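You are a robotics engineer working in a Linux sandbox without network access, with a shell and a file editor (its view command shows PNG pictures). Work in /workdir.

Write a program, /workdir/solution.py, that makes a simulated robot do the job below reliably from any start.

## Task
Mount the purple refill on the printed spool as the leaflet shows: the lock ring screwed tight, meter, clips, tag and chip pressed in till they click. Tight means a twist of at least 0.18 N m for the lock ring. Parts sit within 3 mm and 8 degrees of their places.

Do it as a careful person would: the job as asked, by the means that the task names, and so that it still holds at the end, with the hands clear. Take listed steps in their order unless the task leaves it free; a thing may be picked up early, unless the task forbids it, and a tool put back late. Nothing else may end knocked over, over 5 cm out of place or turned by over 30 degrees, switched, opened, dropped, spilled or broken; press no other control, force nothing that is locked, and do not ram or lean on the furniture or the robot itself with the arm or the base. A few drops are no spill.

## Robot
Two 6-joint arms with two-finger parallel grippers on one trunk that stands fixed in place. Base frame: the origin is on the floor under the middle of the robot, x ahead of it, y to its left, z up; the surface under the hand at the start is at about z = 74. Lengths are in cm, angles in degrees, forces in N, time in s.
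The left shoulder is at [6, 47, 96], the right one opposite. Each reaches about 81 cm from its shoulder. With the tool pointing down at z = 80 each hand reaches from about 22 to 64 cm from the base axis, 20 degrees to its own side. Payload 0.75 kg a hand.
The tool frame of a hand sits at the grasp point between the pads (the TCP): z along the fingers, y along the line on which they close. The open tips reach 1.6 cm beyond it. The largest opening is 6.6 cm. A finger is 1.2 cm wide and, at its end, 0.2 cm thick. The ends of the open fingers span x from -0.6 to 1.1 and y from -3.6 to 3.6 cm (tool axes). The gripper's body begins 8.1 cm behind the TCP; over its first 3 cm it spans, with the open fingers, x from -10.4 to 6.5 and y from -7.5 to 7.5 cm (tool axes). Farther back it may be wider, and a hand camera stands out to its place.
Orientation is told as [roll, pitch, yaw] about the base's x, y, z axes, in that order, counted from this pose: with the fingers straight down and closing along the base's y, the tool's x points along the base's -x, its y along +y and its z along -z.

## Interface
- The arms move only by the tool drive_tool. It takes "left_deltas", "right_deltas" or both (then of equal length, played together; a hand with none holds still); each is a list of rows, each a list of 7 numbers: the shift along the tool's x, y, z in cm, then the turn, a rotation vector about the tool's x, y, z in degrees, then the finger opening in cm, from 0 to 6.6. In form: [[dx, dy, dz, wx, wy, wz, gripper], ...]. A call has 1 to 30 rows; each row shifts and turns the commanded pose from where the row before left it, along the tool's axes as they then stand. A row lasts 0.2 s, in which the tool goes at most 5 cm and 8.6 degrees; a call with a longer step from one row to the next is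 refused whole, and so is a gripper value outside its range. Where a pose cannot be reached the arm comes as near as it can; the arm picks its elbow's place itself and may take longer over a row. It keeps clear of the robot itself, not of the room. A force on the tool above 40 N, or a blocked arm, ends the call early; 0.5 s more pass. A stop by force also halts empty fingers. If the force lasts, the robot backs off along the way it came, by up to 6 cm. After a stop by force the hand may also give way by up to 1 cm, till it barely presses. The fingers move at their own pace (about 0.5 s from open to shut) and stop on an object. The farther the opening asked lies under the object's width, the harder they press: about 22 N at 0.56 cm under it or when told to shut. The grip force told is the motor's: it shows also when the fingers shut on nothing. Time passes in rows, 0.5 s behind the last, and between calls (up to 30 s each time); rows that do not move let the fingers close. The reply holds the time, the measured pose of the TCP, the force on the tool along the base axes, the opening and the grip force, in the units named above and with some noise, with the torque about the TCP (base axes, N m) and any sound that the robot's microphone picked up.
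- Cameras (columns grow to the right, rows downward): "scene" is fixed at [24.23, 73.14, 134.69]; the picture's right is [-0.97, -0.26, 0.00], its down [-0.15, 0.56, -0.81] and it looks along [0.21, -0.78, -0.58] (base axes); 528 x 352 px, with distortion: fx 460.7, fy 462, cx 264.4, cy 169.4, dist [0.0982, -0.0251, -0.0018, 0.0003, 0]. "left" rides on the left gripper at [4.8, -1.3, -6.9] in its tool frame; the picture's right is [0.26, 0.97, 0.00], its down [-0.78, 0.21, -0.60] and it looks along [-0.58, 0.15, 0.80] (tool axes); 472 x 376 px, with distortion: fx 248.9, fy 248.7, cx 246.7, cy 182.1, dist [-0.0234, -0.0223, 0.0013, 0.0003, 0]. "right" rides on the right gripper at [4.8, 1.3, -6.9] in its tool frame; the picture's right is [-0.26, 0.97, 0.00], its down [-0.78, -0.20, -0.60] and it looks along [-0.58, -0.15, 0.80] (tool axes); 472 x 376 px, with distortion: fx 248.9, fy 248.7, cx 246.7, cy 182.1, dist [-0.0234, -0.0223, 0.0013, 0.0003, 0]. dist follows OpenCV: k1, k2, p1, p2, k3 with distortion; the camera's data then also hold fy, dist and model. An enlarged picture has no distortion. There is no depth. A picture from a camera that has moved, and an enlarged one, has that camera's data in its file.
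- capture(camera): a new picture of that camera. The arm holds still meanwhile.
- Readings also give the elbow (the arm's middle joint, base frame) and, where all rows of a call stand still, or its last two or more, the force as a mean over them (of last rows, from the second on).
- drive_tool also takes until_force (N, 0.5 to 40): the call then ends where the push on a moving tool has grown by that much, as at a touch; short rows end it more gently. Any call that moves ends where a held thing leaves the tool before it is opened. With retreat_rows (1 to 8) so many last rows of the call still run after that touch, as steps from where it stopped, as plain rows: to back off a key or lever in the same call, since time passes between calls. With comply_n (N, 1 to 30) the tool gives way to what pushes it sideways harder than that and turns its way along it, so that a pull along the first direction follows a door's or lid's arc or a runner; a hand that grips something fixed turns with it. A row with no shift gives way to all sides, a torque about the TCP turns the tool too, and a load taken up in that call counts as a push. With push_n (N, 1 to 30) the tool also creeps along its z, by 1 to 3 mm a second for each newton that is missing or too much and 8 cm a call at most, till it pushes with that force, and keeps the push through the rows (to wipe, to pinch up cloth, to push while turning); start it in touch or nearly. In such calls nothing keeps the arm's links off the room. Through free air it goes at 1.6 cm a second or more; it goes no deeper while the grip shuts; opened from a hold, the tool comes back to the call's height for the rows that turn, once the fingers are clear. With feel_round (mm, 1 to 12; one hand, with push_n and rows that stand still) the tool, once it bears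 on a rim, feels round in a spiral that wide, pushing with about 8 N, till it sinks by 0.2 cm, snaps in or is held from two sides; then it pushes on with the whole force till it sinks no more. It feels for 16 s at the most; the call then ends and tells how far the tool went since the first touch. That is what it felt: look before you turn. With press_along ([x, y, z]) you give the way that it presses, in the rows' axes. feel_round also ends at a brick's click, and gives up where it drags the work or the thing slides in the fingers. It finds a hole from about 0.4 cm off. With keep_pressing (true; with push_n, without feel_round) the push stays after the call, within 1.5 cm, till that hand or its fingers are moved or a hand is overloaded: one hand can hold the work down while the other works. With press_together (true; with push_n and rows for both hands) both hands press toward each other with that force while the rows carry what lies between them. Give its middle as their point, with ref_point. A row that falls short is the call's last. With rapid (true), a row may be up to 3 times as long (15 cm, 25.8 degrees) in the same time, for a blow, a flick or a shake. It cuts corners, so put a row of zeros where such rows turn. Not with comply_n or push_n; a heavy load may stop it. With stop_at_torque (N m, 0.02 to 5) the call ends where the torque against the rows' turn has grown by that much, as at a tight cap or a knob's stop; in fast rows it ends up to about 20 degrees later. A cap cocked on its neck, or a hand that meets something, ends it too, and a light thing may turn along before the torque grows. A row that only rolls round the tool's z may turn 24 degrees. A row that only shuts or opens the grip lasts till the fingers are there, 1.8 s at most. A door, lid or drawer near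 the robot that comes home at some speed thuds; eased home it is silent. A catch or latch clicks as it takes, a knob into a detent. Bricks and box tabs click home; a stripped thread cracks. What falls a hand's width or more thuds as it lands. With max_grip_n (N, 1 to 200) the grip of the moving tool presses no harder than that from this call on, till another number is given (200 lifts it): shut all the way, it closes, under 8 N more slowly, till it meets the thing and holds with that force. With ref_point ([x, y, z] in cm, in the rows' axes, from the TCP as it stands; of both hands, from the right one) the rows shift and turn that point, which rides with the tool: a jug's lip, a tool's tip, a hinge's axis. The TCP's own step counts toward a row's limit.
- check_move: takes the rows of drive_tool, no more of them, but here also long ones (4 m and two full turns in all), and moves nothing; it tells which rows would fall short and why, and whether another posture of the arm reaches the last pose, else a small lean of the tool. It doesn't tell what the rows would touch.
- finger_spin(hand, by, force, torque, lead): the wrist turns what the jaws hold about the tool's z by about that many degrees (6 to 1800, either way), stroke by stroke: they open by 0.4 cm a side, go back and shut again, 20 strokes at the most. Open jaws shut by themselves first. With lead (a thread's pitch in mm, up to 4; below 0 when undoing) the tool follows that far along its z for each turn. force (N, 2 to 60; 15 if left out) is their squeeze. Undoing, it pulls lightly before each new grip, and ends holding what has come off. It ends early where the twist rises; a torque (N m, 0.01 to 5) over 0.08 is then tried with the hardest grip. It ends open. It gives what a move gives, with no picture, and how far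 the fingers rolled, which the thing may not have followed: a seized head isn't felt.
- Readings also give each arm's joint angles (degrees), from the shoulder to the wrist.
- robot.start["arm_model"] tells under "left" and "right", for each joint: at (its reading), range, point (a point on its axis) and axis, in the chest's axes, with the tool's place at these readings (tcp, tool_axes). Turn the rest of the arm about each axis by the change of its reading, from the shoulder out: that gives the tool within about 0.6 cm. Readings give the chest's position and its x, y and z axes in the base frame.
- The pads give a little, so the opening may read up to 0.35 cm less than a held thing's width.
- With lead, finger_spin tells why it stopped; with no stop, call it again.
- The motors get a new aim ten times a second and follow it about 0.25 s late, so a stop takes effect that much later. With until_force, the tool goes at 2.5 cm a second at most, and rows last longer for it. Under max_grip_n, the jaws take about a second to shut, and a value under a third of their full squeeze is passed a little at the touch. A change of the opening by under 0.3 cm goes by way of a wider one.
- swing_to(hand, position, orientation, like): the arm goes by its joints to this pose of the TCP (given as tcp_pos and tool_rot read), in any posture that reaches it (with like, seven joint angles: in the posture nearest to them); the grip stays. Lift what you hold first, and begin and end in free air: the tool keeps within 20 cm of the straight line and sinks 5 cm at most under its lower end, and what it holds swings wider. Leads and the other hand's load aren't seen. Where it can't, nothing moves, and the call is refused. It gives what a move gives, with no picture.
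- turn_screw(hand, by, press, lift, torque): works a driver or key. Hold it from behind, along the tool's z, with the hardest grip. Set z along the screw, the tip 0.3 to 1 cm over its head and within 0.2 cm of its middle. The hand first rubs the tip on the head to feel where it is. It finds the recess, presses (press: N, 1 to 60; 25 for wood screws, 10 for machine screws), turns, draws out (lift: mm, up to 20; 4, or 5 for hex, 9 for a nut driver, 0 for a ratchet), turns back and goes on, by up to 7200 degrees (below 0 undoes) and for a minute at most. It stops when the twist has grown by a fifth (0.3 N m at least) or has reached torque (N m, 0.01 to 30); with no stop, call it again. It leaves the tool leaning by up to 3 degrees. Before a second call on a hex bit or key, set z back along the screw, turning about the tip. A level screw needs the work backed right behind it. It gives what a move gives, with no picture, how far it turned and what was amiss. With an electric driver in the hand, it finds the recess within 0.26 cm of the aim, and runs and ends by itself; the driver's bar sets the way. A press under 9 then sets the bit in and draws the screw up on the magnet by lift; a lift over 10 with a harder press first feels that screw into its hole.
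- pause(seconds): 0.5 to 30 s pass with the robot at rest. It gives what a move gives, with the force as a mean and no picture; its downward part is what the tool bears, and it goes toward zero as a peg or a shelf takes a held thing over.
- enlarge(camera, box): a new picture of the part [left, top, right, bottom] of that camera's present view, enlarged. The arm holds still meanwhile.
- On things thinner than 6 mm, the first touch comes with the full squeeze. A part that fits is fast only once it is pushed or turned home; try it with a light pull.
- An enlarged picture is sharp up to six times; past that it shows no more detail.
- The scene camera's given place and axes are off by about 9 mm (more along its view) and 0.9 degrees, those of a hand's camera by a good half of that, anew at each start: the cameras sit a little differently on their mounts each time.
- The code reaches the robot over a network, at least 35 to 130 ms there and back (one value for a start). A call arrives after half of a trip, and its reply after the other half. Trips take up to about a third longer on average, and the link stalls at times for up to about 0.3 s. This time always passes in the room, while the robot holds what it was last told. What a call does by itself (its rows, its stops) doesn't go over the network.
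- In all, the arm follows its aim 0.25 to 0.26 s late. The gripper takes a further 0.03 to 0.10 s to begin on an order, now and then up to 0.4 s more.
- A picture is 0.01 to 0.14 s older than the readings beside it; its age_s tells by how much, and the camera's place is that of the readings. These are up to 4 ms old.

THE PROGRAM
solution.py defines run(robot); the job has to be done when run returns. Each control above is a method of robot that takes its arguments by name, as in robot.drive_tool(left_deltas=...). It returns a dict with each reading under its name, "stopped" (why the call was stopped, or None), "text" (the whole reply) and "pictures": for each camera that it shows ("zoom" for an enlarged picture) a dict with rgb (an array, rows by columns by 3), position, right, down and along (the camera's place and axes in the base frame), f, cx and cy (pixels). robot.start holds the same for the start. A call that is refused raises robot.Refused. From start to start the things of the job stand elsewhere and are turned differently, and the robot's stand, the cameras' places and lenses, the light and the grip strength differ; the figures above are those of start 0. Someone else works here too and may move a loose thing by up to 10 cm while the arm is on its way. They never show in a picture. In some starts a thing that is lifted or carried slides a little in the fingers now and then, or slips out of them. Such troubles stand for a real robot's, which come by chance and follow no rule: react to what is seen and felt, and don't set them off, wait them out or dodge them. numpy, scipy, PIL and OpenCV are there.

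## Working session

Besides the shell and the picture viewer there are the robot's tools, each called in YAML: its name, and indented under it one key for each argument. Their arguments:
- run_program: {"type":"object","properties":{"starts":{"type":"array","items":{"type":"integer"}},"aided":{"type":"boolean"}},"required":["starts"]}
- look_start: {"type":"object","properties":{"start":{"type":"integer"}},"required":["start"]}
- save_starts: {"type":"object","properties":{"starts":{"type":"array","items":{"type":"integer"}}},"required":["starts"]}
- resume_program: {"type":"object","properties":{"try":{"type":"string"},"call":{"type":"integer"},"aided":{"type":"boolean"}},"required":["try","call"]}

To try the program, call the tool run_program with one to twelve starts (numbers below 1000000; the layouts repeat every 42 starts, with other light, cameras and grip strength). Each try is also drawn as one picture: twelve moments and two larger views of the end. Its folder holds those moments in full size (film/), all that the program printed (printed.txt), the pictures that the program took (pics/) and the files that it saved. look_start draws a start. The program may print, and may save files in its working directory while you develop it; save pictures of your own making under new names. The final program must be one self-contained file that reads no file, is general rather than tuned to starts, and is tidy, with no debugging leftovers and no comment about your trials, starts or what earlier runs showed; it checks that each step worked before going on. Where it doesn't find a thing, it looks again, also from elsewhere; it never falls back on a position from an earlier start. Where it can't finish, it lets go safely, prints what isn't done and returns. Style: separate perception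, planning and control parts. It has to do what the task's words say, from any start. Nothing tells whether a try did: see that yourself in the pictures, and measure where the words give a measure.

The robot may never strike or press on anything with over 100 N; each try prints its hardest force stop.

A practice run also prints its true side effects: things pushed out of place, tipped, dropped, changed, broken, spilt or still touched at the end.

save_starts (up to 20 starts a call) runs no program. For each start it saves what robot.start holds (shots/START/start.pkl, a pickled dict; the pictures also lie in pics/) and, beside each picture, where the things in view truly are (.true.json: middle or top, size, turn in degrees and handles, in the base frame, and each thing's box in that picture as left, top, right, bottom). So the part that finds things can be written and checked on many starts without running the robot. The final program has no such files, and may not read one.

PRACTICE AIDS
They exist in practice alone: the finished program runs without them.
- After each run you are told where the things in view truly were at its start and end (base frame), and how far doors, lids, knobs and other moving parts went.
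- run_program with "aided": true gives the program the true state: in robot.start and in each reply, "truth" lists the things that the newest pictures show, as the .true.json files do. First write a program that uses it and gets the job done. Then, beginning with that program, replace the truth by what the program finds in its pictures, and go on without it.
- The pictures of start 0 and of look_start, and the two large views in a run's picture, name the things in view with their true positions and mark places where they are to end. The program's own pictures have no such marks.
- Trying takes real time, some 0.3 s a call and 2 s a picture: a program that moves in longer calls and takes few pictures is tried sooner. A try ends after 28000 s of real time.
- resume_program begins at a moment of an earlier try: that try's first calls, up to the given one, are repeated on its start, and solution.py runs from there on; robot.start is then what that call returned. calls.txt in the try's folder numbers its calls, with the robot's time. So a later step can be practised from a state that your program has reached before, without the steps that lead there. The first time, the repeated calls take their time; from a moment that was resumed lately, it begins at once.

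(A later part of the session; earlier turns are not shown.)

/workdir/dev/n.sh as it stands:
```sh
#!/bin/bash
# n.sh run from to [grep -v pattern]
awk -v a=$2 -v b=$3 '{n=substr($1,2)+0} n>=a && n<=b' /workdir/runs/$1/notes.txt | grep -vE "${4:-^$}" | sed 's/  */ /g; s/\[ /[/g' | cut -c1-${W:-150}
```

run_program:
  starts: [42,48,54,59,62,65,66,67,68,85]
  aided: true

```text
start 42: the program ran to its end; ended at 896 s after 703 calls; force stops 0; side effects: none; picture: runs/042_start42/film.png
truly, at the start (base frame, cm): spool hub middle [52.0, 6.0, 77.5], turned -90.0 degrees; refill coil middle [52.8, 22.8, 76.1], turned 47.0 degrees; spool flange middle [50.2, -13.6, 74.6], turned -157.0 degrees; desiccant pod middle [63.0, -0.3, 76.8], turned 153.0 degrees; lock ring middle [38.2, 6.8, 74.6], turned -112.0 degrees; humidity meter middle [36.6, 26.2, 74.8], turned -157.0 degrees; filament clip middle [32.0, -0.5, 74.6], turned 127.0 degrees; filament clip middle [34.5, -18.6, 74.6], turned -36.0 degrees; material tag middle [33.1, 14.5, 74.6], turned -82.0 degrees; colour chip middle [62.6, -6.4, 74.6], turned -146.0 degrees; blue pulley middle [47.0, 38.0, 74.8], turned 90.0 degrees
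truly, at the end (base frame, cm): spool hub middle [37.0, 26.4, 77.5], turned 33.0 degrees; refill coil middle [36.9, 26.5, 76.5], turned 169.0 degrees; spool flange middle [37.0, 26.4, 79.2], turned 32.0 degrees; desiccant pod middle [36.9, 26.4, 77.2], turned -174.0 degrees; lock ring middle [37.0, 26.4, 80.4], turned 50.0 degrees; humidity meter middle [37.0, 26.4, 81.2], turned -147.0 degrees; filament clip middle [42.3, 29.7, 79.7], turned -147.0 degrees; filament clip middle [31.7, 23.0, 79.7], turned 32.0 degrees; material tag middle [39.5, 22.5, 79.6], turned -148.0 degrees; colour chip middle [34.5, 30.2, 79.7], turned -148.0 degrees; brown mailer right inner wall middle [42.3, 47.9, 74.1], turned to -0.0 degrees (shut 90.0, open 0.0); blue pulley middle [47.0, 38.0, 74.8], turned 90.0 degrees; brown mailer right front ear middle [34.2, 55.8, 74.1], turned to -0.0 degrees (shut 90.0, open 0.0); brown mailer right wall top middle [42.3, 51.2, 74.1], turned to -0.0 degrees (shut 90.0, open 0.0); brown mailer right outer wall middle [42.3, 54.6, 74.1], turned to -0.0 degrees (shut 90.0, open 0.0); brown mailer right back ear middle [50.4, 55.8, 74.1], turned to 0.0 degrees (shut 90.0, open 0.0)
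truly, parts that move: brown mailer right inner wall turns from 90 (shut) to 0 (open) degrees: -0 at the start, -0 to -0 on the way, -0 at the end; brown mailer right wall top turns from 90 (shut) to 0 (open) degrees: -0 at the start, -0 to -0 on the way, -0 at the end; brown mailer right outer wall turns from 90 (shut) to 0 (open) degrees: -0 at the start, -0 to -0 on the way, -0 at the end; brown mailer right back ear turns from 90 (shut) to 0 (open) degrees: 0 at the start, 0 to 0 on the way, 0 at the end; brown mailer right front ear turns from 90 (shut) to 0 (open) degrees: -0 at the start, -0 to -0 on the way, -0 at the end; brown mailer right lid wing turns from 90 (shut) to 0 (open) degrees: 0 at the start, 0 to 0 on the way, 0 at the end
#532 Trouble with the clip: the clip is not where it was.
#703 The refill is mounted.
t=896 calls=703

start 48: the program ran to its end; ended at 821 s after 603 calls; force stops 0; side effects: none; picture: runs/042_start48/film.png
truly, at the start (base frame, cm): spool hub middle [51.4, 11.8, 77.5], turned -84.0 degrees; refill coil middle [48.7, 30.5, 76.1], turned 139.0 degrees; spool flange middle [49.5, -8.9, 74.6], turned -134.0 degrees; desiccant pod middle [31.0, 19.7, 76.8], turned 84.0 degrees; lock ring middle [30.4, 12.6, 74.6], turned -99.0 degrees; humidity meter middle [29.8, 33.8, 74.8], turned -127.0 degrees; filament clip middle [39.8, 5.7, 74.6], turned 156.0 degrees; filament clip middle [25.8, 19.7, 74.6], turned 156.0 degrees; material tag middle [32.6, 2.2, 74.6], turned -30.0 degrees; colour chip middle [32.2, -11.8, 74.6], turned -14.0 degrees; blue pulley middle [42.0, 43.0, 74.8], turned 90.0 degrees; brown mailer right inner wall middle [37.3, 52.9, 74.1], turned to -0.0 degrees (shut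 90.0, open 0.0)
truly, at the end (base frame, cm): spool hub middle [43.3, 18.6, 77.5], turned -87.0 degrees; refill coil middle [43.2, 18.5, 76.5], turned 129.0 degrees; spool flange middle [43.3, 18.6, 79.2], turned -87.0 degrees; desiccant pod middle [43.2, 18.5, 77.2], turned 58.0 degrees; lock ring middle [43.3, 18.6, 80.4], turned -79.0 degrees; humidity meter middle [43.3, 18.6, 81.2], turned -87.0 degrees; filament clip middle [43.6, 12.3, 79.7], turned 91.0 degrees; filament clip middle [42.9, 24.8, 79.7], turned 92.0 degrees; material tag middle [38.7, 18.3, 79.6], turned 93.0 degrees; colour chip middle [47.8, 18.8, 79.6], turned 94.0 degrees; blue pulley middle [42.0, 43.0, 74.8], turned 90.0 degrees; brown mailer right inner wall middle [37.3, 52.9, 74.1], turned to -0.0 degrees (shut 90.0, open 0.0); brown mailer right wall top middle [37.3, 56.2, 74.1], turned to -0.0 degrees (shut 90.0, open 0.0); brown mailer right front ear middle [29.2, 60.8, 74.1], turned to -0.0 degrees (shut 90.0, open 0.0); brown mailer right outer wall middle [37.3, 59.6, 74.1], turned to -0.0 degrees (shut 90.0, open 0.0); brown mailer right back ear middle [45.3, 60.8, 74.1], turned to 0.0 degrees (shut 90.0, open 0.0)
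truly, parts that move: brown mailer right inner wall turns from 90 (shut) to 0 (open) degrees: -0 at the start, -0 to -0 on the way, -0 at the end; brown mailer right wall top turns from 90 (shut) to 0 (open) degrees: -0 at the start, -0 to -0 on the way, -0 at the end; brown mailer right back ear turns from 90 (shut) to 0 (open) degrees: 0 at the start, 0 to 0 on the way, 0 at the end; brown mailer right outer wall turns from 90 (shut) to 0 (open) degrees: -0 at the start, -0 to -0 on the way, -0 at the end; brown mailer right front ear turns from 90 (shut) to 0 (open) degrees: -0 at the start, -0 to -0 on the way, -0 at the end
#603 The refill is mounted.
t=820 calls=603

start 54: the program ran to its end; ended at 905 s after 681 calls; force stops 0; side effects: none; picture: runs/042_start54/film.png
truly, at the start (base frame, cm): spool hub middle [51.7, 5.7, 77.5], turned -4.0 degrees; refill coil middle [48.9, 21.9, 76.1], turned -96.0 degrees; spool flange middle [35.7, -25.1, 74.6], turned 85.0 degrees; desiccant pod middle [30.0, 4.2, 76.8], turned -7.0 degrees; lock ring middle [38.5, 1.1, 74.6], turned -119.0 degrees; humidity meter middle [37.6, 19.9, 74.8], turned -42.0 degrees; filament clip middle [53.6, -22.6, 74.6], turned 106.0 degrees; filament clip middle [28.2, 28.6, 74.6], turned -4.0 degrees; material tag middle [38.0, 8.9, 74.6], turned -63.0 degrees; colour chip middle [33.7, -14.2, 74.6], turned 50.0 degrees; blue pulley middle [42.0, 33.0, 74.8], turned 90.0 degrees; brown mailer right inner wall middle [37.3, 42.9, 74.1], turned to -0.0 degrees (shut 90.0, open 0.0); brown mailer right wall top middle [37.3, 46.2, 74.1], turned to -0.0 degrees (shut 90.0, open 0.0)
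truly, at the end (base frame, cm): spool hub middle [36.3, -4.5, 77.5], turned 177.0 degrees; refill coil middle [36.4, -4.6, 76.5], turned 37.0 degrees; spool flange middle [36.3, -4.5, 79.2], turned 177.0 degrees; desiccant pod middle [36.4, -4.5, 77.2], turned -55.0 degrees; lock ring middle [36.3, -4.5, 80.4], turned 155.0 degrees; humidity meter middle [36.3, -4.5, 81.2], turned -4.0 degrees; filament clip middle [30.0, -4.2, 79.7], turned -3.0 degrees; filament clip middle [42.6, -4.9, 79.7], turned 177.0 degrees; material tag middle [36.6, 0.1, 79.6], turned -3.0 degrees; colour chip middle [36.0, -9.1, 79.6], turned 87.0 degrees; brown mailer right inner wall middle [37.3, 42.9, 74.1], turned to -0.0 degrees (shut 90.0, open 0.0); brown mailer right wall top middle [37.3, 46.2, 74.1], turned to -0.0 degrees (shut 90.0, open 0.0); brown mailer right front ear middle [29.2, 50.8, 74.1], turned to -0.0 degrees (shut 90.0, open 0.0); blue pulley middle [42.0, 33.0, 74.8], turned 90.0 degrees; brown mailer right outer wall middle [37.3, 49.6, 74.1], turned to -0.0 degrees (shut 90.0, open 0.0); brown mailer right back ear middle [45.4, 50.8, 74.1], turned to 0.0 degrees (shut 90.0, open 0.0)
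truly, parts that move: brown mailer right inner wall turns from 90 (shut) to 0 (open) degrees: -0 at the start, -0 to -0 on the way, -0 at the end; brown mailer right wall top turns from 90 (shut) to 0 (open) degrees: -0 at the start, -0 to -0 on the way, -0 at the end; brown mailer right outer wall turns from 90 (shut) to 0 (open) degrees: -0 at the start, -0 to -0 on the way, -0 at the end; brown mailer right back ear turns from 90 (shut) to 0 (open) degrees: 0 at the start, 0 to 0 on the way, 0 at the end; brown mailer right lid wing turns from 90 (shut) to 0 (open) degrees: 0 at the start, 0 to 0 on the way, 0 at the end; brown mailer right front ear turns from 90 (shut) to 0 (open) degrees: -0 at the start, -0 to -0 on the way, -0 at the end
#681 The refill is mounted.
t=905 calls=681

start 59: the program ran to its end; ended at 884 s after 636 calls; force stops 0; side effects: none; picture: runs/042_start59/film.png
truly, at the start (base frame, cm): spool hub middle [51.6, 17.0, 77.5], turned 178.0 degrees; refill coil middle [49.8, 34.5, 76.1], turned -76.0 degrees; spool flange middle [54.4, 0.1, 74.6], turned -12.0 degrees; desiccant pod middle [34.1, 26.6, 76.8], turned 101.0 degrees; lock ring middle [36.2, -2.6, 74.6], turned -89.0 degrees; humidity meter middle [36.5, 18.5, 74.8], turned 111.0 degrees; filament clip middle [29.2, 0.2, 74.6], turned 106.0 degrees; filament clip middle [25.7, 7.8, 74.6], turned 22.0 degrees; material tag middle [41.8, 20.6, 74.6], turned 88.0 degrees; colour chip middle [26.1, 19.2, 74.6], turned -5.0 degrees; blue pulley middle [42.0, 48.0, 74.8], turned 90.0 degrees; brown mailer right inner wall middle [37.3, 57.9, 74.1], turned to -0.0 degrees (shut 90.0, open 0.0); folded blue t-shirt middle [60.0, -29.8, 77.1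], turned -89.0 degrees; folded blue t-shirt middle [60.8, -29.3, 75.0], turned -91.0 degrees; brown mailer right wall top middle [37.3, 61.2, 74.1], turned to -0.0 degrees (shut 90.0, open 0.0); leaflet middle [75.3, 25.4, 87.3], turned -89.0 degrees
truly, at the end (base frame, cm): spool hub middle [34.3, 32.7, 77.5], turned -55.0 degrees; refill coil middle [34.4, 32.7, 76.5], turned 81.0 degrees; spool flange middle [34.3, 32.7, 79.2], turned -55.0 degrees; desiccant pod middle [34.2, 32.7, 77.2], turned 106.0 degrees; lock ring middle [34.3, 32.7, 80.4], turned 60.0 degrees; humidity meter middle [34.3, 32.7, 81.2], turned 125.0 degrees; filament clip middle [30.7, 37.9, 79.7], turned 125.0 degrees; filament clip middle [37.9, 27.6, 79.7], turned -56.0 degrees; material tag middle [30.5, 30.1, 79.6], turned 125.0 degrees; colour chip middle [38.0, 35.4, 79.6], turned 125.0 degrees; blue pulley middle [42.0, 48.0, 74.8], turned 90.0 degrees; brown mailer right inner wall middle [37.3, 57.9, 74.1], turned to -0.0 degrees (shut 90.0, open 0.0); brown mailer right wall top middle [37.3, 61.2, 74.1], turned to -0.0 degrees (shut 90.0, open 0.0); brown mailer right front ear middle [29.2, 65.8, 74.1], turned to -0.0 degrees (shut 90.0, open 0.0); brown mailer right outer wall middle [37.3, 64.6, 74.1], turned to -0.0 degrees (shut 90.0, open 0.0); folded blue t-shirt middle [60.0, -29.8, 77.1], turned -89.0 degrees
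truly, parts that move: brown mailer right inner wall turns from 90 (shut) to 0 (open) degrees: -0 at the start, -0 to -0 on the way, -0 at the end; brown mailer right wall top turns from 90 (shut) to 0 (open) degrees: -0 at the start, -0 to -0 on the way, -0 at the end; brown mailer right lid wing turns from 90 (shut) to 0 (open) degrees: 0 at the start, 0 to 0 on the way, 0 at the end; brown mailer right back ear turns from 90 (shut) to 0 (open) degrees: 0 at the start, 0 to 0 on the way, 0 at the end; brown mailer right outer wall turns from 90 (shut) to 0 (open) degrees: -0 at the start, -0 to -0 on the way, -0 at the end; brown mailer right front ear turns from 90 (shut) to 0 (open) degrees: -0 at the start, -0 to -0 on the way, -0 at the end
#636 The refill is mounted.
t=884 calls=636

start 62: the program ran to its end; ended at 1063 s after 773 calls; force stops 0; side effects: none; picture: runs/042_start62/film.png
truly, at the start (base frame, cm): spool hub middle [50.5, 10.7, 77.5], turned 174.0 degrees; refill coil middle [35.0, 9.9, 76.1], turned 97.0 degrees; spool flange middle [55.9, -15.1, 74.6], turned -94.0 degrees; desiccant pod middle [39.3, 39.7, 76.8], turned -168.0 degrees; lock ring middle [37.5, -7.9, 74.6], turned -128.0 degrees; humidity meter middle [41.6, 30.8, 74.8], turned 1.0 degrees; filament clip middle [59.7, -4.1, 74.6], turned -127.0 degrees; filament clip middle [45.6, -2.6, 74.6], turned -142.0 degrees; material tag middle [62.0, 13.6, 74.6], turned -21.0 degrees; colour chip middle [37.0, -17.7, 74.6], turned 73.0 degrees; blue pulley middle [47.0, 38.0, 74.8], turned 90.0 degrees
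truly, at the end (base frame, cm): spool hub middle [39.7, 27.1, 77.5], turned 119.0 degrees; refill coil middle [39.7, 27.0, 76.5], turned 52.0 degrees; spool flange middle [39.7, 27.0, 79.2], turned 119.0 degrees; desiccant pod middle [39.8, 27.2, 77.2], turned 161.0 degrees; lock ring middle [39.7, 27.1, 80.4], turned -160.0 degrees; humidity meter middle [39.7, 27.1, 81.2], turned -61.0 degrees; filament clip middle [42.7, 21.5, 79.7], turned -62.0 degrees; filament clip middle [36.7, 32.6, 79.7], turned -61.0 degrees; material tag middle [43.7, 29.3, 79.6], turned 119.0 degrees; colour chip middle [35.7, 24.8, 79.6], turned -151.0 degrees; brown mailer right inner wall middle [42.3, 47.9, 74.1], turned to -0.0 degrees (shut 90.0, open 0.0); blue pulley middle [47.0, 38.0, 74.8], turned 90.0 degrees; brown mailer right front ear middle [34.2, 55.8, 74.1], turned to -0.0 degrees (shut 90.0, open 0.0); brown mailer right wall top middle [42.3, 51.2, 74.1], turned to -0.0 degrees (shut 90.0, open 0.0); brown mailer right outer wall middle [42.3, 54.6, 74.1], turned to -0.0 degrees (shut 90.0, open 0.0); brown mailer right back ear middle [50.3, 55.8, 74.1], turned to 0.0 degrees (shut 90.0, open 0.0)
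truly, parts that move: brown mailer right inner wall turns from 90 (shut) to 0 (open) degrees: -0 at the start, -0 to -0 on the way, -0 at the end; brown mailer right wall top turns from 90 (shut) to 0 (open) degrees: -0 at the start, -0 to -0 on the way, -0 at the end; brown mailer right outer wall turns from 90 (shut) to 0 (open) degrees: -0 at the start, -0 to -0 on the way, -0 at the end; brown mailer right front ear turns from 90 (shut) to 0 (open) degrees: -0 at the start, -0 to -0 on the way, -0 at the end; brown mailer right back ear turns from 90 (shut) to 0 (open) degrees: 0 at the start, 0 to 0 on the way, 0 at the end; brown mailer right lid wing turns from 90 (shut) to 0 (open) degrees: 0 at the start, 0 to 0 on the way, 0 at the end
#195 Trouble with the flange: the flange is not where it was.
#773 The refill is mounted.
t=1063 calls=773

start 65: the program ran to its end; ended at 771 s after 584 calls; force stops 0; side effects: none; picture: runs/042_start65/film.png
truly, at the start (base frame, cm): spool hub middle [57.5, 15.1, 77.5], turned 83.0 degrees; refill coil middle [52.2, 37.9, 76.1], turned 94.0 degrees; spool flange middle [59.5, -4.0, 74.6], turned 115.0 degrees; desiccant pod middle [34.6, 24.6, 76.8], turned 103.0 degrees; lock ring middle [36.2, 4.8, 74.6], turned -85.0 degrees; humidity meter middle [36.6, 16.2, 74.8], turned 74.0 degrees; filament clip middle [44.3, 21.5, 74.6], turned -162.0 degrees; filament clip middle [43.2, 11.7, 74.6], turned -133.0 degrees; material tag middle [46.9, 16.0, 74.6], turned -49.0 degrees; colour chip middle [31.1, -7.8, 74.6], turned -110.0 degrees; blue pulley middle [47.0, 48.0, 74.8], turned 90.0 degrees
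truly, at the end (base frame, cm): spool hub middle [36.7, 36.1, 77.5], turned 132.0 degrees; refill coil middle [36.7, 36.1, 76.5], turned 154.0 degrees; spool flange middle [36.7, 36.1, 79.2], turned 131.0 degrees; desiccant pod middle [36.8, 36.1, 77.2], turned 101.0 degrees; lock ring middle [36.7, 36.1, 80.4], turned -10.0 degrees; humidity meter middle [36.7, 36.1, 81.2], turned 131.0 degrees; filament clip middle [32.6, 40.8, 79.7], turned 131.0 degrees; filament clip middle [40.9, 31.4, 79.7], turned -49.0 degrees; material tag middle [40.2, 39.1, 79.6], turned -49.0 degrees; colour chip middle [33.3, 33.0, 79.6], turned -49.0 degrees; blue pulley middle [47.0, 48.0, 74.8], turned 90.0 degrees; brown mailer right inner wall middle [42.3, 57.9, 74.1], turned to -0.0 degrees (shut 90.0, open 0.0); brown mailer right wall top middle [42.3, 61.2, 74.1], turned to -0.0 degrees (shut 90.0, open 0.0); brown mailer right front ear middle [34.2, 65.8, 74.1], turned to -0.0 degrees (shut 90.0, open 0.0); brown mailer right outer wall middle [42.3, 64.6, 74.1], turned to -0.0 degrees (shut 90.0, open 0.0); brown mailer right back ear middle [50.4, 65.8, 74.1], turned to 0.0 degrees (shut 90.0, open 0.0)
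truly, parts that move: brown mailer right inner wall turns from 90 (shut) to 0 (open) degrees: -0 at the start, -0 to -0 on the way, -0 at the end; brown mailer right wall top turns from 90 (shut) to 0 (open) degrees: -0 at the start, -0 to -0 on the way, -0 at the end; brown mailer right back ear turns from 90 (shut) to 0 (open) degrees: 0 at the start, 0 to 0 on the way, 0 at the end; brown mailer right outer wall turns from 90 (shut) to 0 (open) degrees: -0 at the start, -0 to -0 on the way, -0 at the end; brown mailer right front ear turns from 90 (shut) to 0 (open) degrees: -0 at the start, -0 to -0 on the way, -0 at the end; brown mailer right lid wing turns from 90 (shut) to 0 (open) degrees: 0 at the start, 0 to 0 on the way, 0 at the end
#584 The refill is mounted.
t=771 calls=584

start 66: the program ran to its end; ended at 1197 s after 837 calls; force stops 0; side effects: none; picture: runs/042_start66/film.png
truly, at the start (base frame, cm): spool hub middle [52.2, 6.5, 77.5], turned 5.0 degrees; refill coil middle [55.9, 24.2, 76.1], turned 90.0 degrees; spool flange middle [53.3, -18.1, 74.6], turned 178.0 degrees; desiccant pod middle [34.8, 20.6, 76.8], turned 53.0 degrees; lock ring middle [36.7, -3.7, 74.6], turned -69.0 degrees; humidity meter middle [34.7, 31.0, 74.8], turned 26.0 degrees; filament clip middle [49.0, -7.9, 74.6], turned 93.0 degrees; filament clip middle [33.9, 13.4, 74.6], turned -80.0 degrees; material tag middle [38.6, 9.0, 74.6], turned 42.0 degrees; colour chip middle [62.2, -2.5, 74.6], turned 84.0 degrees; blue pulley middle [47.0, 38.0, 74.8], turned 90.0 degrees; folded blue t-shirt middle [65.0, -39.8, 77.1], turned -89.0 degrees; folded blue t-shirt middle [65.8, -39.3, 75.0], turned -91.0 degrees
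truly, at the end (base frame, cm): spool hub middle [35.7, -3.6, 77.5], turned 92.0 degrees; refill coil middle [35.7, -3.5, 76.5], turned 103.0 degrees; spool flange middle [35.7, -3.6, 79.2], turned 91.0 degrees; desiccant pod middle [35.6, -3.5, 77.2], turned 40.0 degrees; lock ring middle [35.7, -3.6, 80.4], turned 95.0 degrees; humidity meter middle [35.7, -3.6, 81.2], turned -89.0 degrees; filament clip middle [35.6, 2.7, 79.7], turned -88.0 degrees; material tag middle [40.3, -3.5, 79.6], turned 92.0 degrees; colour chip middle [31.1, -3.7, 79.7], turned 91.0 degrees; brown mailer right inner wall middle [42.3, 47.9, 74.1], turned to -0.0 degrees (shut 90.0, open 0.0); blue pulley middle [47.0, 38.0, 74.8], turned 90.0 degrees; brown mailer right front ear middle [34.2, 55.8, 74.1], turned to -0.0 degrees (shut 90.0, open 0.0); brown mailer right wall top middle [42.3, 51.2, 74.1], turned to -0.0 degrees (shut 90.0, open 0.0); brown mailer right outer wall middle [42.3, 54.6, 74.1], turned to -0.0 degrees (shut 90.0, open 0.0); brown mailer right back ear middle [50.4, 55.8, 74.1], turned to 0.0 degrees (shut 90.0, open 0.0); brown mailer front wall middle [34.1, 66.5, 74.1], turned to 0.0 degrees (shut 90.0, open 0.0)
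truly, parts that move: brown mailer right inner wall turns from 90 (shut) to 0 (open) degrees: -0 at the start, -0 to -0 on the way, -0 at the end; brown mailer right wall top turns from 90 (shut) to 0 (open) degrees: -0 at the start, -0 to -0 on the way, -0 at the end; brown mailer right outer wall turns from 90 (shut) to 0 (open) degrees: -0 at the start, -0 to -0 on the way, -0 at the end; brown mailer right front ear turns from 90 (shut) to 0 (open) degrees: -0 at the start, -0 to -0 on the way, -0 at the end; brown mailer right back ear turns from 90 (shut) to 0 (open) degrees: 0 at the start, 0 to 0 on the way, 0 at the end; brown mailer front wall turns from 90 (shut) to 0 (open) degrees: 0 at the start, 0 to 0 on the way, 0 at the end
#575 Trouble with the clip: the flange is not where it was.
#740 Trouble with the chip: the fingers did not get hold of the chip.
#837 The refill is mounted.
t=1197 calls=837

start 67: the program ran to its end; ended at 800 s after 572 calls; force stops 0; side effects: none; picture: runs/042_start67/film.png
truly, at the start (base frame, cm): spool hub middle [57.7, 14.2, 77.5], turned -101.0 degrees; refill coil middle [61.0, 34.5, 76.1], turned -90.0 degrees; spool flange middle [52.8, -4.2, 74.6], turned 91.0 degrees; desiccant pod middle [42.2, 28.4, 76.8], turned -9.0 degrees; lock ring middle [40.7, 2.7, 74.6], turned -91.0 degrees; humidity meter middle [44.6, 42.8, 74.8], turned -6.0 degrees; filament clip middle [43.8, 22.0, 74.6], turned -141.0 degrees; filament clip middle [48.0, 31.5, 74.6], turned -90.0 degrees; material tag middle [43.4, 13.9, 74.6], turned 122.0 degrees; colour chip middle [38.7, -6.9, 74.6], turned 68.0 degrees; blue pulley middle [52.0, 48.0, 74.8], turned 90.0 degrees; brown mailer right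 inner wall middle [47.3, 57.9, 74.1], turned to -0.0 degrees (shut 90.0, open 0.0); brown mailer right wall top middle [47.3, 61.2, 74.1], turned to -0.0 degrees (shut 90.0, open 0.0); brown mailer right outer wall middle [47.3, 64.6, 74.1], turned to -0.0 degrees (shut 90.0, open 0.0); brown mailer right front ear middle [39.2, 65.8, 74.1], turned to -0.0 degrees (shut 90.0, open 0.0)
truly, at the end (base frame, cm): spool hub middle [54.9, 21.8, 77.5], turned 55.0 degrees; refill coil middle [54.8, 21.8, 76.5], turned 25.0 degrees; spool flange middle [54.9, 21.8, 79.2], turned 55.0 degrees; desiccant pod middle [54.9, 21.9, 77.2], turned -58.0 degrees; lock ring middle [54.9, 21.8, 80.4], turned 17.0 degrees; humidity meter middle [54.9, 21.8, 81.2], turned 55.0 degrees; filament clip middle [51.3, 16.6, 79.7], turned -126.0 degrees; filament clip middle [58.5, 26.9, 79.7], turned -124.0 degrees; material tag middle [58.6, 19.1, 79.6], turned 55.0 degrees; colour chip middle [51.1, 24.4, 79.6], turned 55.0 degrees; blue pulley middle [52.0, 48.0, 74.8], turned 90.0 degrees; brown mailer right inner wall middle [47.3, 57.9, 74.1], turned to -0.0 degrees (shut 90.0, open 0.0); brown mailer right front ear middle [39.2, 65.8, 74.1], turned to -0.0 degrees (shut 90.0, open 0.0); brown mailer right wall top middle [47.3, 61.2, 74.1], turned to -0.0 degrees (shut 90.0, open 0.0); brown mailer right outer wall middle [47.3, 64.6, 74.1], turned to -0.0 degrees (shut 90.0, open 0.0)
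truly, parts that move: brown mailer right inner wall turns from 90 (shut) to 0 (open) degrees: -0 at the start, -0 to -0 on the way, -0 at the end; brown mailer right wall top turns from 90 (shut) to 0 (open) degrees: -0 at the start, -0 to -0 on the way, -0 at the end; brown mailer right outer wall turns from 90 (shut) to 0 (open) degrees: -0 at the start, -0 to -0 on the way, -0 at the end; brown mailer right front ear turns from 90 (shut) to 0 (open) degrees: -0 at the start, -0 to -0 on the way, -0 at the end; brown mailer right back ear turns from 90 (shut) to 0 (open) degrees: 0 at the start, 0 to 0 on the way, 0 at the end; brown mailer right lid wing turns from 90 (shut) to 0 (open) degrees: 0 at the start, 0 to 0 on the way, 0 at the end
#572 The refill is mounted.
t=800 calls=572

start 68: the program ran to its end; ended at 842 s after 627 calls; force stops 0; side effects: none; picture: runs/042_start68/film.png
truly, at the start (base frame, cm): spool hub middle [52.7, 13.7, 77.5], turned 76.0 degrees; refill coil middle [50.8, 31.7, 76.1], turned -82.0 degrees; spool flange middle [51.8, -5.3, 74.6], turned 164.0 degrees; desiccant pod middle [31.5, 21.4, 76.8], turned -152.0 degrees; lock ring middle [30.1, 1.7, 74.6], turned -89.0 degrees; humidity meter middle [35.4, 34.8, 74.8], turned -80.0 degrees; filament clip middle [25.6, 38.0, 74.6], turned 52.0 degrees; filament clip middle [31.6, -5.2, 74.6], turned 115.0 degrees; material tag middle [33.7, 13.3, 74.6], turned -7.0 degrees; colour chip middle [40.1, 11.5, 74.6], turned 13.0 degrees; blue pulley middle [42.0, 43.0, 74.8], turned 90.0 degrees; brown mailer right inner wall middle [37.3, 52.9, 74.1], turned to -0.0 degrees (shut 90.0, open 0.0); brown mailer right wall top middle [37.3, 56.2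, 74.1], turned to -0.0 degrees (shut 90.0, open 0.0); leaflet middle [74.6, 13.4, 87.3], turned -86.0 degrees; brown mailer right outer wall middle [37.3, 59.6, 74.1], turned to -0.0 degrees (shut 90.0, open 0.0)
truly, at the end (base frame, cm): spool hub middle [48.9, 18.8, 77.5], turned -2.0 degrees; refill coil middle [49.0, 18.8, 76.5], turned 130.0 degrees; spool flange middle [48.9, 18.8, 79.2], turned -2.0 degrees; desiccant pod middle [49.0, 18.8, 77.2], turned -125.0 degrees; lock ring middle [48.9, 18.8, 80.4], turned -145.0 degrees; humidity meter middle [48.9, 18.8, 81.2], turned -2.0 degrees; filament clip middle [42.6, 19.0, 79.7], turned -2.0 degrees; filament clip middle [55.2, 18.6, 79.7], turned 179.0 degrees; material tag middle [48.8, 14.2, 79.6], turned -2.0 degrees; colour chip middle [49.1, 23.4, 79.6], turned -2.0 degrees; blue pulley middle [42.0, 43.0, 74.8], turned 90.0 degrees; brown mailer right inner wall middle [37.3, 52.9, 74.1], turned to -0.0 degrees (shut 90.0, open 0.0); brown mailer right wall top middle [37.3, 56.2, 74.1], turned to -0.0 degrees (shut 90.0, open 0.0); brown mailer right front ear middle [29.2, 60.8, 74.1], turned to -0.0 degrees (shut 90.0, open 0.0); brown mailer right outer wall middle [37.3, 59.6, 74.1], turned to -0.0 degrees (shut 90.0, open 0.0); brown mailer right back ear middle [45.3, 60.8, 74.1], turned to 0.0 degrees (shut 90.0, open 0.0)
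truly, parts that move: brown mailer right inner wall turns from 90 (shut) to 0 (open) degrees: -0 at the start, -0 to -0 on the way, -0 at the end; brown mailer right wall top turns from 90 (shut) to 0 (open) degrees: -0 at the start, -0 to -0 on the way, -0 at the end; brown mailer right outer wall turns from 90 (shut) to 0 (open) degrees: -0 at the start, -0 to -0 on the way, -0 at the end; brown mailer right back ear turns from 90 (shut) to 0 (open) degrees: 0 at the start, 0 to 0 on the way, 0 at the end; brown mailer right lid wing turns from 90 (shut) to 0 (open) degrees: 0 at the start, 0 to 0 on the way, 0 at the end; brown mailer right front ear turns from 90 (shut) to 0 (open) degrees: -0 at the start, -0 to -0 on the way, -0 at the end
#95 Trouble with the hub: the hub is not where it was.
#627 The refill is mounted.
t=842 calls=627

start 85: the program ran to its end; ended at 786 s after 615 calls; force stops 0; side effects: none; picture: runs/042_start85/film.png
truly, at the start (base frame, cm): spool hub middle [48.0, 3.9, 77.5], turned 169.0 degrees; refill coil middle [51.9, 27.1, 76.1], turned 5.0 degrees; spool flange middle [45.9, -14.3, 74.6], turned -175.0 degrees; desiccant pod middle [33.5, 39.6, 76.8], turned 63.0 degrees; lock ring middle [31.7, -3.0, 74.6], turned -109.0 degrees; humidity meter middle [30.0, 20.0, 74.8], turned 44.0 degrees; filament clip middle [36.5, 5.0, 74.6], turned 30.0 degrees; filament clip middle [26.9, 7.9, 74.6], turned 156.0 degrees; material tag middle [33.1, -11.7, 74.6], turned 16.0 degrees; colour chip middle [39.8, 16.5, 74.6], turned 37.0 degrees; blue pulley middle [42.0, 38.0, 74.8], turned 90.0 degrees; folded blue t-shirt middle [60.0, -39.8, 77.1], turned -89.0 degrees; folded blue t-shirt middle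 [60.8, -39.3, 75.0], turned -91.0 degrees; leaflet middle [73.6, 3.3, 87.3], turned -82.0 degrees
truly, at the end (base frame, cm): spool hub middle [38.9, 15.8, 77.5], turned -1.0 degrees; refill coil middle [38.9, 15.8, 76.5], turned 167.0 degrees; spool flange middle [38.8, 15.8, 79.2], turned -2.0 degrees; desiccant pod middle [38.8, 15.8, 77.2], turned 62.0 degrees; lock ring middle [38.9, 15.8, 80.4], turned 81.0 degrees; humidity meter middle [38.9, 15.8, 81.2], turned -2.0 degrees; filament clip middle [45.1, 15.6, 79.7], turned -2.0 degrees; filament clip middle [32.6, 16.0, 79.7], turned 178.0 degrees; material tag middle [38.7, 11.2, 79.6], turned -1.0 degrees; colour chip middle [39.0, 20.4, 79.6], turned -92.0 degrees; blue pulley middle [42.0, 38.0, 74.8], turned 90.0 degrees; brown mailer right inner wall middle [37.3, 47.9, 74.1], turned to -0.0 degrees (shut 90.0, open 0.0); brown mailer right wall top middle [37.3, 51.2, 74.1], turned to -0.0 degrees (shut 90.0, open 0.0); brown mailer right front ear middle [29.2, 55.8, 74.1], turned to -0.0 degrees (shut 90.0, open 0.0); brown mailer right outer wall middle [37.3, 54.6, 74.1], turned to -0.0 degrees (shut 90.0, open 0.0); brown mailer right back ear middle [45.3, 55.8, 74.1], turned to 0.0 degrees (shut 90.0, open 0.0)
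truly, parts that move: brown mailer right inner wall turns from 90 (shut) to 0 (open) degrees: -0 at the start, -0 to -0 on the way, -0 at the end; brown mailer right wall top turns from 90 (shut) to 0 (open) degrees: -0 at the start, -0 to -0 on the way, -0 at the end; brown mailer right back ear turns from 90 (shut) to 0 (open) degrees: 0 at the start, 0 to 0 on the way, 0 at the end; brown mailer right outer wall turns from 90 (shut) to 0 (open) degrees: -0 at the start, -0 to -0 on the way, -0 at the end; brown mailer right front ear turns from 90 (shut) to 0 (open) degrees: -0 at the start, -0 to -0 on the way, -0 at the end; brown mailer right lid wing turns from 90 (shut) to 0 (open) degrees: 0 at the start, 0 to 0 on the way, 0 at the end
#89 Trouble with the hub: the chip is not where it was.
#615 The refill is mounted.
t=786 calls=615
```

```bash
cd /workdir; dev/n.sh 042_start66 530 840 'descend|lean 6|lean 11|follow' | cut -c1-150 | head -130
```

```text
#530 locate meter s1.00 c1.00 (34.85 30.61 74.03 y25.2 l0.1) T[0.15 -0.39 0.03 y-1 tilt0]
#533 grab opening 4.25/4.50
#534 check_hold meter s0.99 c0.88 (34.84 30.55 74.01 y25.1 l0.3) [-0.04 -0.03 -0.02 0.16 -0.05 -0.03] T[0.13 -0.36 0.01 y-1 tilt0] open 4.25
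#536 check_hold meter s0.99 c0.88 (34.85 30.54 76.01 y25.0 l0.3) [-0.01 -0.01 0.01 -0.06 0.05 0.02] T[0.14 -0.36 0.01 y-1 tilt0] open 4.25
#542 check_hold meter s1.00 c0.88 (35.58 -4.00 82.41 y-88.9 l0.5) [-0.01 0.01 -0. 0.02 0.12 -0.01] T[-0.31 -0.51 -0.09 y-1 tilt1] open 4.25
#543 locate flange s0.92 c0.39 (35.50 -3.98 78.58 y91.2 l0.1) T[-0.30 -0.48 -0.02 y-1 tilt0]
#545 check_hold meter s0.99 c0.88 (35.58 -3.85 82.11 y-88.8 l0.1) [-0. 0. 0.01 0.06 0.01 0.04] T[-0.32 -0.45 -0.09 y-1 tilt0] open 4.25
#549 !! drive_tool ['heard: snap']
#549 lower 0.00 -> -0.00 [-0.07 0.05 0.26 0.03 -0.34] F[-0.5 2.6 2.6]
#549 press_in True
#554 locate flange s0.95 c0.63 (35.47 -3.93 78.66 y91.1 l0.2) T[-0.23 -0.53 0.06 y-1 tilt0]
#555 check_seat meter s0.88 c1.00 (35.43 -3.95 80.36 y-89.1 l0.0) [-0.04 -0.02 0.05 -0.02 -0.15 -0.13] T[-0.27 -0.55 0.06 y-1 tilt0]
#555 PRINT Done: the meter.
#555 STEP the clip t=812
#555 survey 
#557 take clip left final=True w=2.0 askew=0.0 from (33.76 12.96 76.04 y-80.8 l0.0) to (35.36 2.16 81.15 y-88.9 l0.2) t=812
#561 locate clip s0.90 c1.00 (33.85 13.02 73.98 y-80.8 l0.2) T[-0.05 -0.39 -0.02 y-1 tilt0]
#563 locate clip s0.93 c1.00 (33.84 13.05 73.99 y-80.7 l0.0) T[-0.06 -0.35 -0.01 y-1 tilt0]
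#567 grab opening 1.95/2.00
#568 check_hold clip s0.97 c0.85 (33.74 12.99 73.99 y-80.9 l0.4) [-0.01 -0.04 0. 0.36 0.16 -0.15] T[-0.16 -0.41 -0.01 y-1 tilt0] open 1.95
#570 check_hold clip s0.97 c0.85 (33.82 12.93 75.83 y-80.9 l0.3) [0. -0. -0.01 -0.15 0.1 -0.08] T[-0.08 -0.37 -0.17 y-1 tilt0] open 1.95
#574 check_hold clip s0.98 c0.85 (35.38 2.55 81.16 y-88.7 l2.0) [-0. -0. -0.02 0.52 0.1 0.03] T[-0.23 -0.47 -0.04 y-1 tilt1] open 1.95
#575 locate flange s0.44 c0.13 (35.54 -3.70 78.57 y91.1 l0.1) T[-0.16 -0.30 -0.03 y-1 tilt0]
#575 PRINT Trouble with the clip: the flange is not where it was.
#575 put_down rest
#580 check_hold clip s0.98 c0.85 (31.95 7.00 75.63 y-88.9 l0.3) [0.01 -0. 0. -0.21 -0.11 -0.04] T[-0.15 -0.40 -0.07 y-1 tilt1] open 1.95
#585 locate clip s0.93 c1.00 (32.21 7.08 73.91 y-88.7 l0.1) T[-0.19 -0.42 -0.09 y-1 tilt0]
#585 survey 
#589 identify tag s1.00 c1.00 (38.38 8.57 73.98 y41.7 l0.1) T[-0.22 -0.43 -0.02 y-0 tilt0]
#589 identify meter s0.56 c1.00 (38.26 8.57 73.78 y41.6 l0.2) T[2.56 11.97 -6.52 y-50 tilt0]
#590 identify chip s1.00 c1.00 (61.63 -3.06 73.97 y-7.0 l0.0) T[-0.57 -0.56 -0.03 y-1 tilt0]
#593 identify clip s0.97 c1.00 (48.61 -8.45 73.92 y-87.7 l0.1) T[-0.39 -0.54 -0.08 y-1 tilt0]
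#607 identify flange s0.99 c0.53 (35.46 -3.80 78.54 y91.0 l0.1) T[-0.24 -0.39 -0.06 y-1 tilt0]
#607 identify flange s0.87 c0.53 (35.47 -3.80 78.53 y-89.0 l0.1) T[-0.23 -0.40 -0.07 y179 tilt0]
#617 identify flange s0.97 c0.97 (35.41 -3.90 78.51 y91.1 l0.3) T[-0.29 -0.49 -0.09 y-1 tilt0]
#617 identify flange s0.88 c0.96 (35.41 -3.89 78.50 y-88.9 l0.3) T[-0.29 -0.49 -0.10 y179 tilt0]
#619 locate flange s0.97 c0.62 (35.53 -3.87 78.57 y91.2 l0.2) T[-0.17 -0.47 -0.03 y-1 tilt0]
#619 locate flange s0.84 c0.62 (35.53 -3.87 78.57 y-88.8 l0.2) T[-0.17 -0.47 -0.03 y179 tilt0]
#622 take clip left final=True w=2.0 askew=0.0 from (32.21 6.87 76.01 y-88.7 l0.1) to (35.41 2.22 81.05 y-88.8 l0.2) t=890
#625 locate clip s0.96 c1.00 (32.20 7.10 73.95 y-88.7 l0.2) T[-0.20 -0.40 -0.05 y-1 tilt0]
#627 locate clip s0.89 c1.00 (32.18 7.12 74.01 y-88.7 l0.1) T[-0.22 -0.38 0.01 y-1 tilt0]
#631 grab opening 1.91/2.00
#632 check_hold clip s0.97 c0.69 (32.17 7.10 73.99 y-89.2 l0.2) [-0.01 -0.01 -0.02 0.03 0.06 -0.5 ] T[-0.23 -0.40 -0.01 y-0 tilt0] open 1.91
#634 check_hold clip s0.96 c0.67 (32.05 7.20 75.76 y-89.3 l0.7) [-0.01 -0. -0.01 -0.08 -0. 0.02] T[-0.14 -0.41 -0.04 y-0 tilt1] open 1.91
#639 check_hold clip s0.98 c0.83 (35.29 2.32 80.72 y-88.7 l0.6) [0. -0.01 -0.02 0.67 0.14 -0.08] T[-0.21 -0.49 -0.08 y-1 tilt0] open 1.95
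#640 locate flange s0.62 c0.11 (35.52 -3.82 78.55 y91.2 l0.1) T[-0.18 -0.42 -0.05 y-1 tilt0]
#642 check_hold clip s0.98 c0.83 (35.42 2.45 80.46 y-88.7 l0.5) [0. -0. -0.01 -0.05 0.06 0.1 ] T[-0.27 -0.44 -0.04 y-1 tilt1] open 1.95
#647 !! drive_tool ['heard: snap']
#647 lower 0.00 -> 0.12 [0.1 -0.04 -0. -0.11 0.22] F[0.8 -0.1 5. ]
#647 press_in True
#652 locate flange s0.93 c0.57 (35.43 -3.89 78.48 y90.7 l0.4) T[-0.36 -0.39 -0.12 y-0 tilt0]
#653 check_seat clip s0.94 c0.67 (35.42 2.39 78.79 y-89.0 l0.6) [0.06 -0.01 -0.1 0.41 -0.2 0.3 ] T[-0.28 -0.42 -0.31 y-1 tilt0]
#653 PRINT Done: the clip.
#653 STEP the clip t=938
#653 survey 
#656 take clip right final=True w=2.0 askew=0.0 from (48.61 -8.44 76.14 y92.3 l10.0) to (35.52 -10.20 81.04 y90.7 l10.2) t=941
#659 locate clip s0.94 c1.00 (48.78 -8.50 73.98 y-87.8 l0.1) T[-0.22 -0.60 -0.02 y-1 tilt0]
#661 locate clip s0.83 c1.00 (48.76 -8.48 73.93 y-87.8 l0.3) T[-0.24 -0.58 -0.07 y-1 tilt0]
#664 grab opening 1.95/2.00
#665 check_hold clip s0.96 c0.68 (48.77 -8.47 73.93 y-87.8 l1.8) [-0.02 0.01 0. -1.73 -0.43 0.01] T[-0.23 -0.55 -0.07 y-1 tilt0] open 1.95
#667 check_hold clip s0.96 c0.68 (48.63 -8.55 75.37 y-87.6 l2.2) [0.01 0.01 -0.01 -0.15 -0.3 -0.11] T[-0.17 -0.52 -0.03 y-1 tilt1] open 1.95
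#673 check_hold clip s0.96 c0.68 (35.41 -10.14 81.15 y-89.8 l0.3) [-0. -0. -0. -0.15 -0.02 -0.3 ] T[-0.19 -0.34 -0.05 y-1 tilt3] open 1.95
#674 locate flange s0.84 c0.14 (35.69 -3.96 78.57 y90.7 l0.0) T[-0.11 -0.46 -0.03 y-0 tilt0]
#677 check_hold clip s0.96 c0.68 (35.88 -10.35 80.08 y-89.7 l0.2) [0. 0. -0. -0.07 -0.07 -0.08] T[-0.22 -0.35 -0.02 y-1 tilt3] open 1.95
#680 lower 0.00 -> 0.19 [0.02 0.05 0.22 -0.18 -0.1 ] F[0.2 1.3 1.1]
#681 !! drive_tool ['heard: snap']
#682 press_in True
#687 locate flange s0.90 c0.56 (35.53 -4.03 78.54 y90.7 l0.2) T[-0.27 -0.43 -0.06 y-0 tilt0]
#688 check_seat clip s0.90 c0.67 (35.65 -10.32 78.85 y-89.0 l0.2) [0.04 0. -0.09 0.15 0.06 0.35] T[-0.25 -0.42 -0.25 y0 tilt0]
#688 PRINT Done: the clip.
#688 STEP the tag t=983
#688 survey 
#691 take tag left final=True w=2.6 askew=0.0 from (38.26 8.72 76.28 y-48.3 l18.0) to (39.90 -3.98 81.29 y0.7 l17.8) t=986
#695 locate tag s1.00 c1.00 (38.49 8.58 74.05 y41.9 l0.2) T[-0.11 -0.42 0.05 y-0 tilt0]
#698 locate tag s1.00 c1.00 (38.48 8.55 73.98 y41.9 l0.0) T[-0.12 -0.45 -0.02 y-0 tilt0]
#703 grab opening 2.50/2.60
#704 check_hold tag s1.00 c0.60 (38.45 8.54 74.01 y41.9 l0.2) [-0.01 0.02 0.02 0.11 0.17 0.02] T[-0.15 -0.46 0.01 y-0 tilt0] open 2.50
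#706 check_hold tag s1.00 c0.60 (38.43 8.48 75.76 y41.7 l0.2) [0.01 -0.01 -0.01 -0.09 -0.05 0. ] T[-0.17 -0.42 -0.04 y-0 tilt0] open 2.50
#710 check_hold tag s1.00 c0.60 (39.92 -4.17 80.76 y90.8 l0.4) [-0.06 -0. 0.04 -0.01 0.37 -0.01] T[-0.48 -0.47 0.06 y-0 tilt0] open 2.50
#711 locate flange s1.00 c0.24 (35.43 -4.08 78.65 y90.5 l0.2) T[-0.37 -0.48 0.05 y-0 tilt0]
#713 check_hold tag s0.78 c0.60 (40.02 -3.61 79.77 y90.5 l0.4) [0.01 0. -0. -0.02 -0.11 -0.02] T[-0.37 -0.51 -0.03 y-0 tilt0] open 2.50
#717 lower 0.00 -> 0.12 [-0.04 0.04 -0.01 -0.19 0.14] F[-1.1 2.6 2.4]
#718 !! drive_tool ['heard: snap']
#719 press_in True
#724 locate flange s0.91 c0.57 (35.49 -3.96 78.60 y90.8 l0.2) T[-0.21 -0.37 0.00 y-0 tilt0]
#725 check_seat tag s0.92 c0.88 (39.99 -3.81 79.17 y91.3 l1.0) [-0.07 0.09 0.16 0.9 -0.11 0.54] T[-0.31 -0.32 0.17 y-1 tilt0]
#725 PRINT Done: the tag.
#725 STEP the chip t=1042
#725 survey 
#728 take chip right final=False w=1.4 askew=-28 from (61.59 -3.67 76.22 y83.0 l39.0) to (48.00 -15.61 76.22 y90.0 l39.0) t=1046
#732 locate chip s1.00 c1.00 (62.04 -3.30 73.97 y-6.7 l0.1) T[-0.16 -0.80 -0.03 y-1 tilt0]
#734 locate chip s1.00 c1.00 (62.09 -3.32 73.95 y-6.6 l0.1) T[-0.11 -0.82 -0.05 y-1 tilt0]
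#740 PRINT Trouble with the chip: the fingers did not get hold of the chip.
#740 survey 
#748 identify chip s1.00 c1.00 (62.28 -2.95 73.98 y-28.1 l0.1) T[-0.42 -0.55 -0.02 y-1 tilt0]
#773 identify flange s0.95 c0.97 (35.36 -4.05 78.49 y90.9 l0.3) T[-0.33 -0.45 -0.11 y-0 tilt0]
#773 identify flange s0.82 c0.96 (35.36 -4.05 78.49 y-89.1 l0.3) T[-0.33 -0.44 -0.11 y180 tilt0]
#775 locate flange s0.96 c0.57 (35.49 -4.05 78.59 y90.8 l0.3) T[-0.21 -0.45 -0.01 y-0 tilt0]
#775 locate flange s0.88 c0.54 (35.48 -4.05 78.59 y-89.2 l0.3) T[-0.21 -0.45 -0.01 y180 tilt0]
#776 !! check_move ['right hand would fall short: row 9 (row 9: joint 2 at its end (1 is at the shoulder); short by 0.4 cm and 0.0 degrees; no clear p
#779 take chip right final=False w=1.4 askew=-28 from (62.03 -3.50 76.22 y61.9 l39.0) to (48.00 -15.61 76.22 y90.0 l39.0) t=1111
#782 locate chip s1.00 c1.00 (62.46 -3.29 73.99 y-27.9 l0.1) T[-0.24 -0.89 -0.01 y-1 tilt0]
#784 locate chip s1.00 c1.00 (62.53 -3.35 73.91 y-28.0 l0.1) T[-0.17 -0.95 -0.09 y-1 tilt0]
#787 grab opening 1.33/1.40
#788 check_hold chip s0.69 c0.75 (62.35 -3.30 74.24 y-56.2 l7.2) [-0.14 -0.01 0.34 -2.75 6.6 -0.15] T[-0.38 -0.97 0.14 y-1 tilt7] open 1.33
#790 check_hold chip s0.80 c0.69 (62.03 -3.58 75.08 y-56.5 l8.2) [-0.04 -0.02 0.03 1.28 0.46 -0.41] T[-0.38 -1.06 0.28 y-1 tilt8] open 1.33
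#790 put_down (48.00 -15.00 73.94 y0.0 l0.0)
#794 check_hold chip s0.88 c0.67 (48.11 -14.89 75.93 y0.1 l2.1) [0.03 -0.04 0.01 0.15 -1.71 0.46] T[-0.31 -1.00 0.13 y0 tilt3] open 1.29
#799 locate chip s1.00 c1.00 (48.16 -14.60 74.03 y-0.8 l0.1) T[-0.24 -0.60 0.03 y-1 tilt0]
#801 take chip right final=True w=1.4 askew=0.0 from (48.36 -14.61 76.23 y-0.8 l0.1) to (31.10 -4.11 81.23 y0.8 l0.3) t=1141
#804 locate chip s1.00 c1.00 (47.99 -14.59 73.97 y-0.8 l0.2) T[-0.41 -0.59 -0.03 y-1 tilt0]
#806 locate chip s1.00 c1.00 (48.01 -14.67 73.95 y-0.6 l0.1) T[-0.39 -0.67 -0.05 y-1 tilt0]
#810 grab opening 1.29/1.40
#811 check_hold chip s0.97 c0.47 (48.07 -14.74 74.01 y-0.7 l0.1) [0.06 0.01 0.06 -0.02 0.09 -0.05] T[-0.33 -0.64 0.01 y-1 tilt0] open 1.29
#813 check_hold chip s0.82 c0.47 (47.95 -14.85 75.81 y-0.7 l0.3) [-0. -0.03 0.01 0.07 -0.15 0.06] T[-0.35 -0.65 0.01 y-1 tilt0] open 1.29
#819 check_hold chip s0.88 c0.47 (31.04 -4.02 81.40 y0.5 l0.3) [-0. -0.02 -0. 0.05 0.04 -0. ] T[-0.16 -0.42 -0.00 y-1 tilt0] open 1.29
#820 locate flange s1.00 c0.20 (35.52 -4.01 78.64 y90.7 l0.2) T[-0.18 -0.41 0.04 y-0 tilt0]
#823 check_hold chip s0.82 c0.47 (30.90 -4.02 80.13 y0.6 l0.3) [-0. 0.04 0. -0.1 -0.02 -0.02] T[-0.20 -0.42 -0.07 y-0 tilt0] open 1.29
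#827 lower 0.00 -> 0.07 [0.08 0.01 0.14 -0.12 -0.04] F[0.2 -0.8 3.2]
#828 !! drive_tool ['heard: snap']
#829 press_in True
#834 locate flange s0.97 c0.48 (35.49 -4.01 78.55 y90.8 l0.2) T[-0.21 -0.41 -0.05 y-0 tilt0]
#835 check_seat chip s0.79 c1.00 (30.90 -4.09 79.00 y0.5 l1.0) [0. -0.02 0.01 -0.4 -1. -0.36] T[-0.20 -0.39 -0.10 y-1 tilt0]
#835 PRINT Done: the chip.
#835 STEP clearing the hands t=1193
#837 PRINT The refill is mounted.
```

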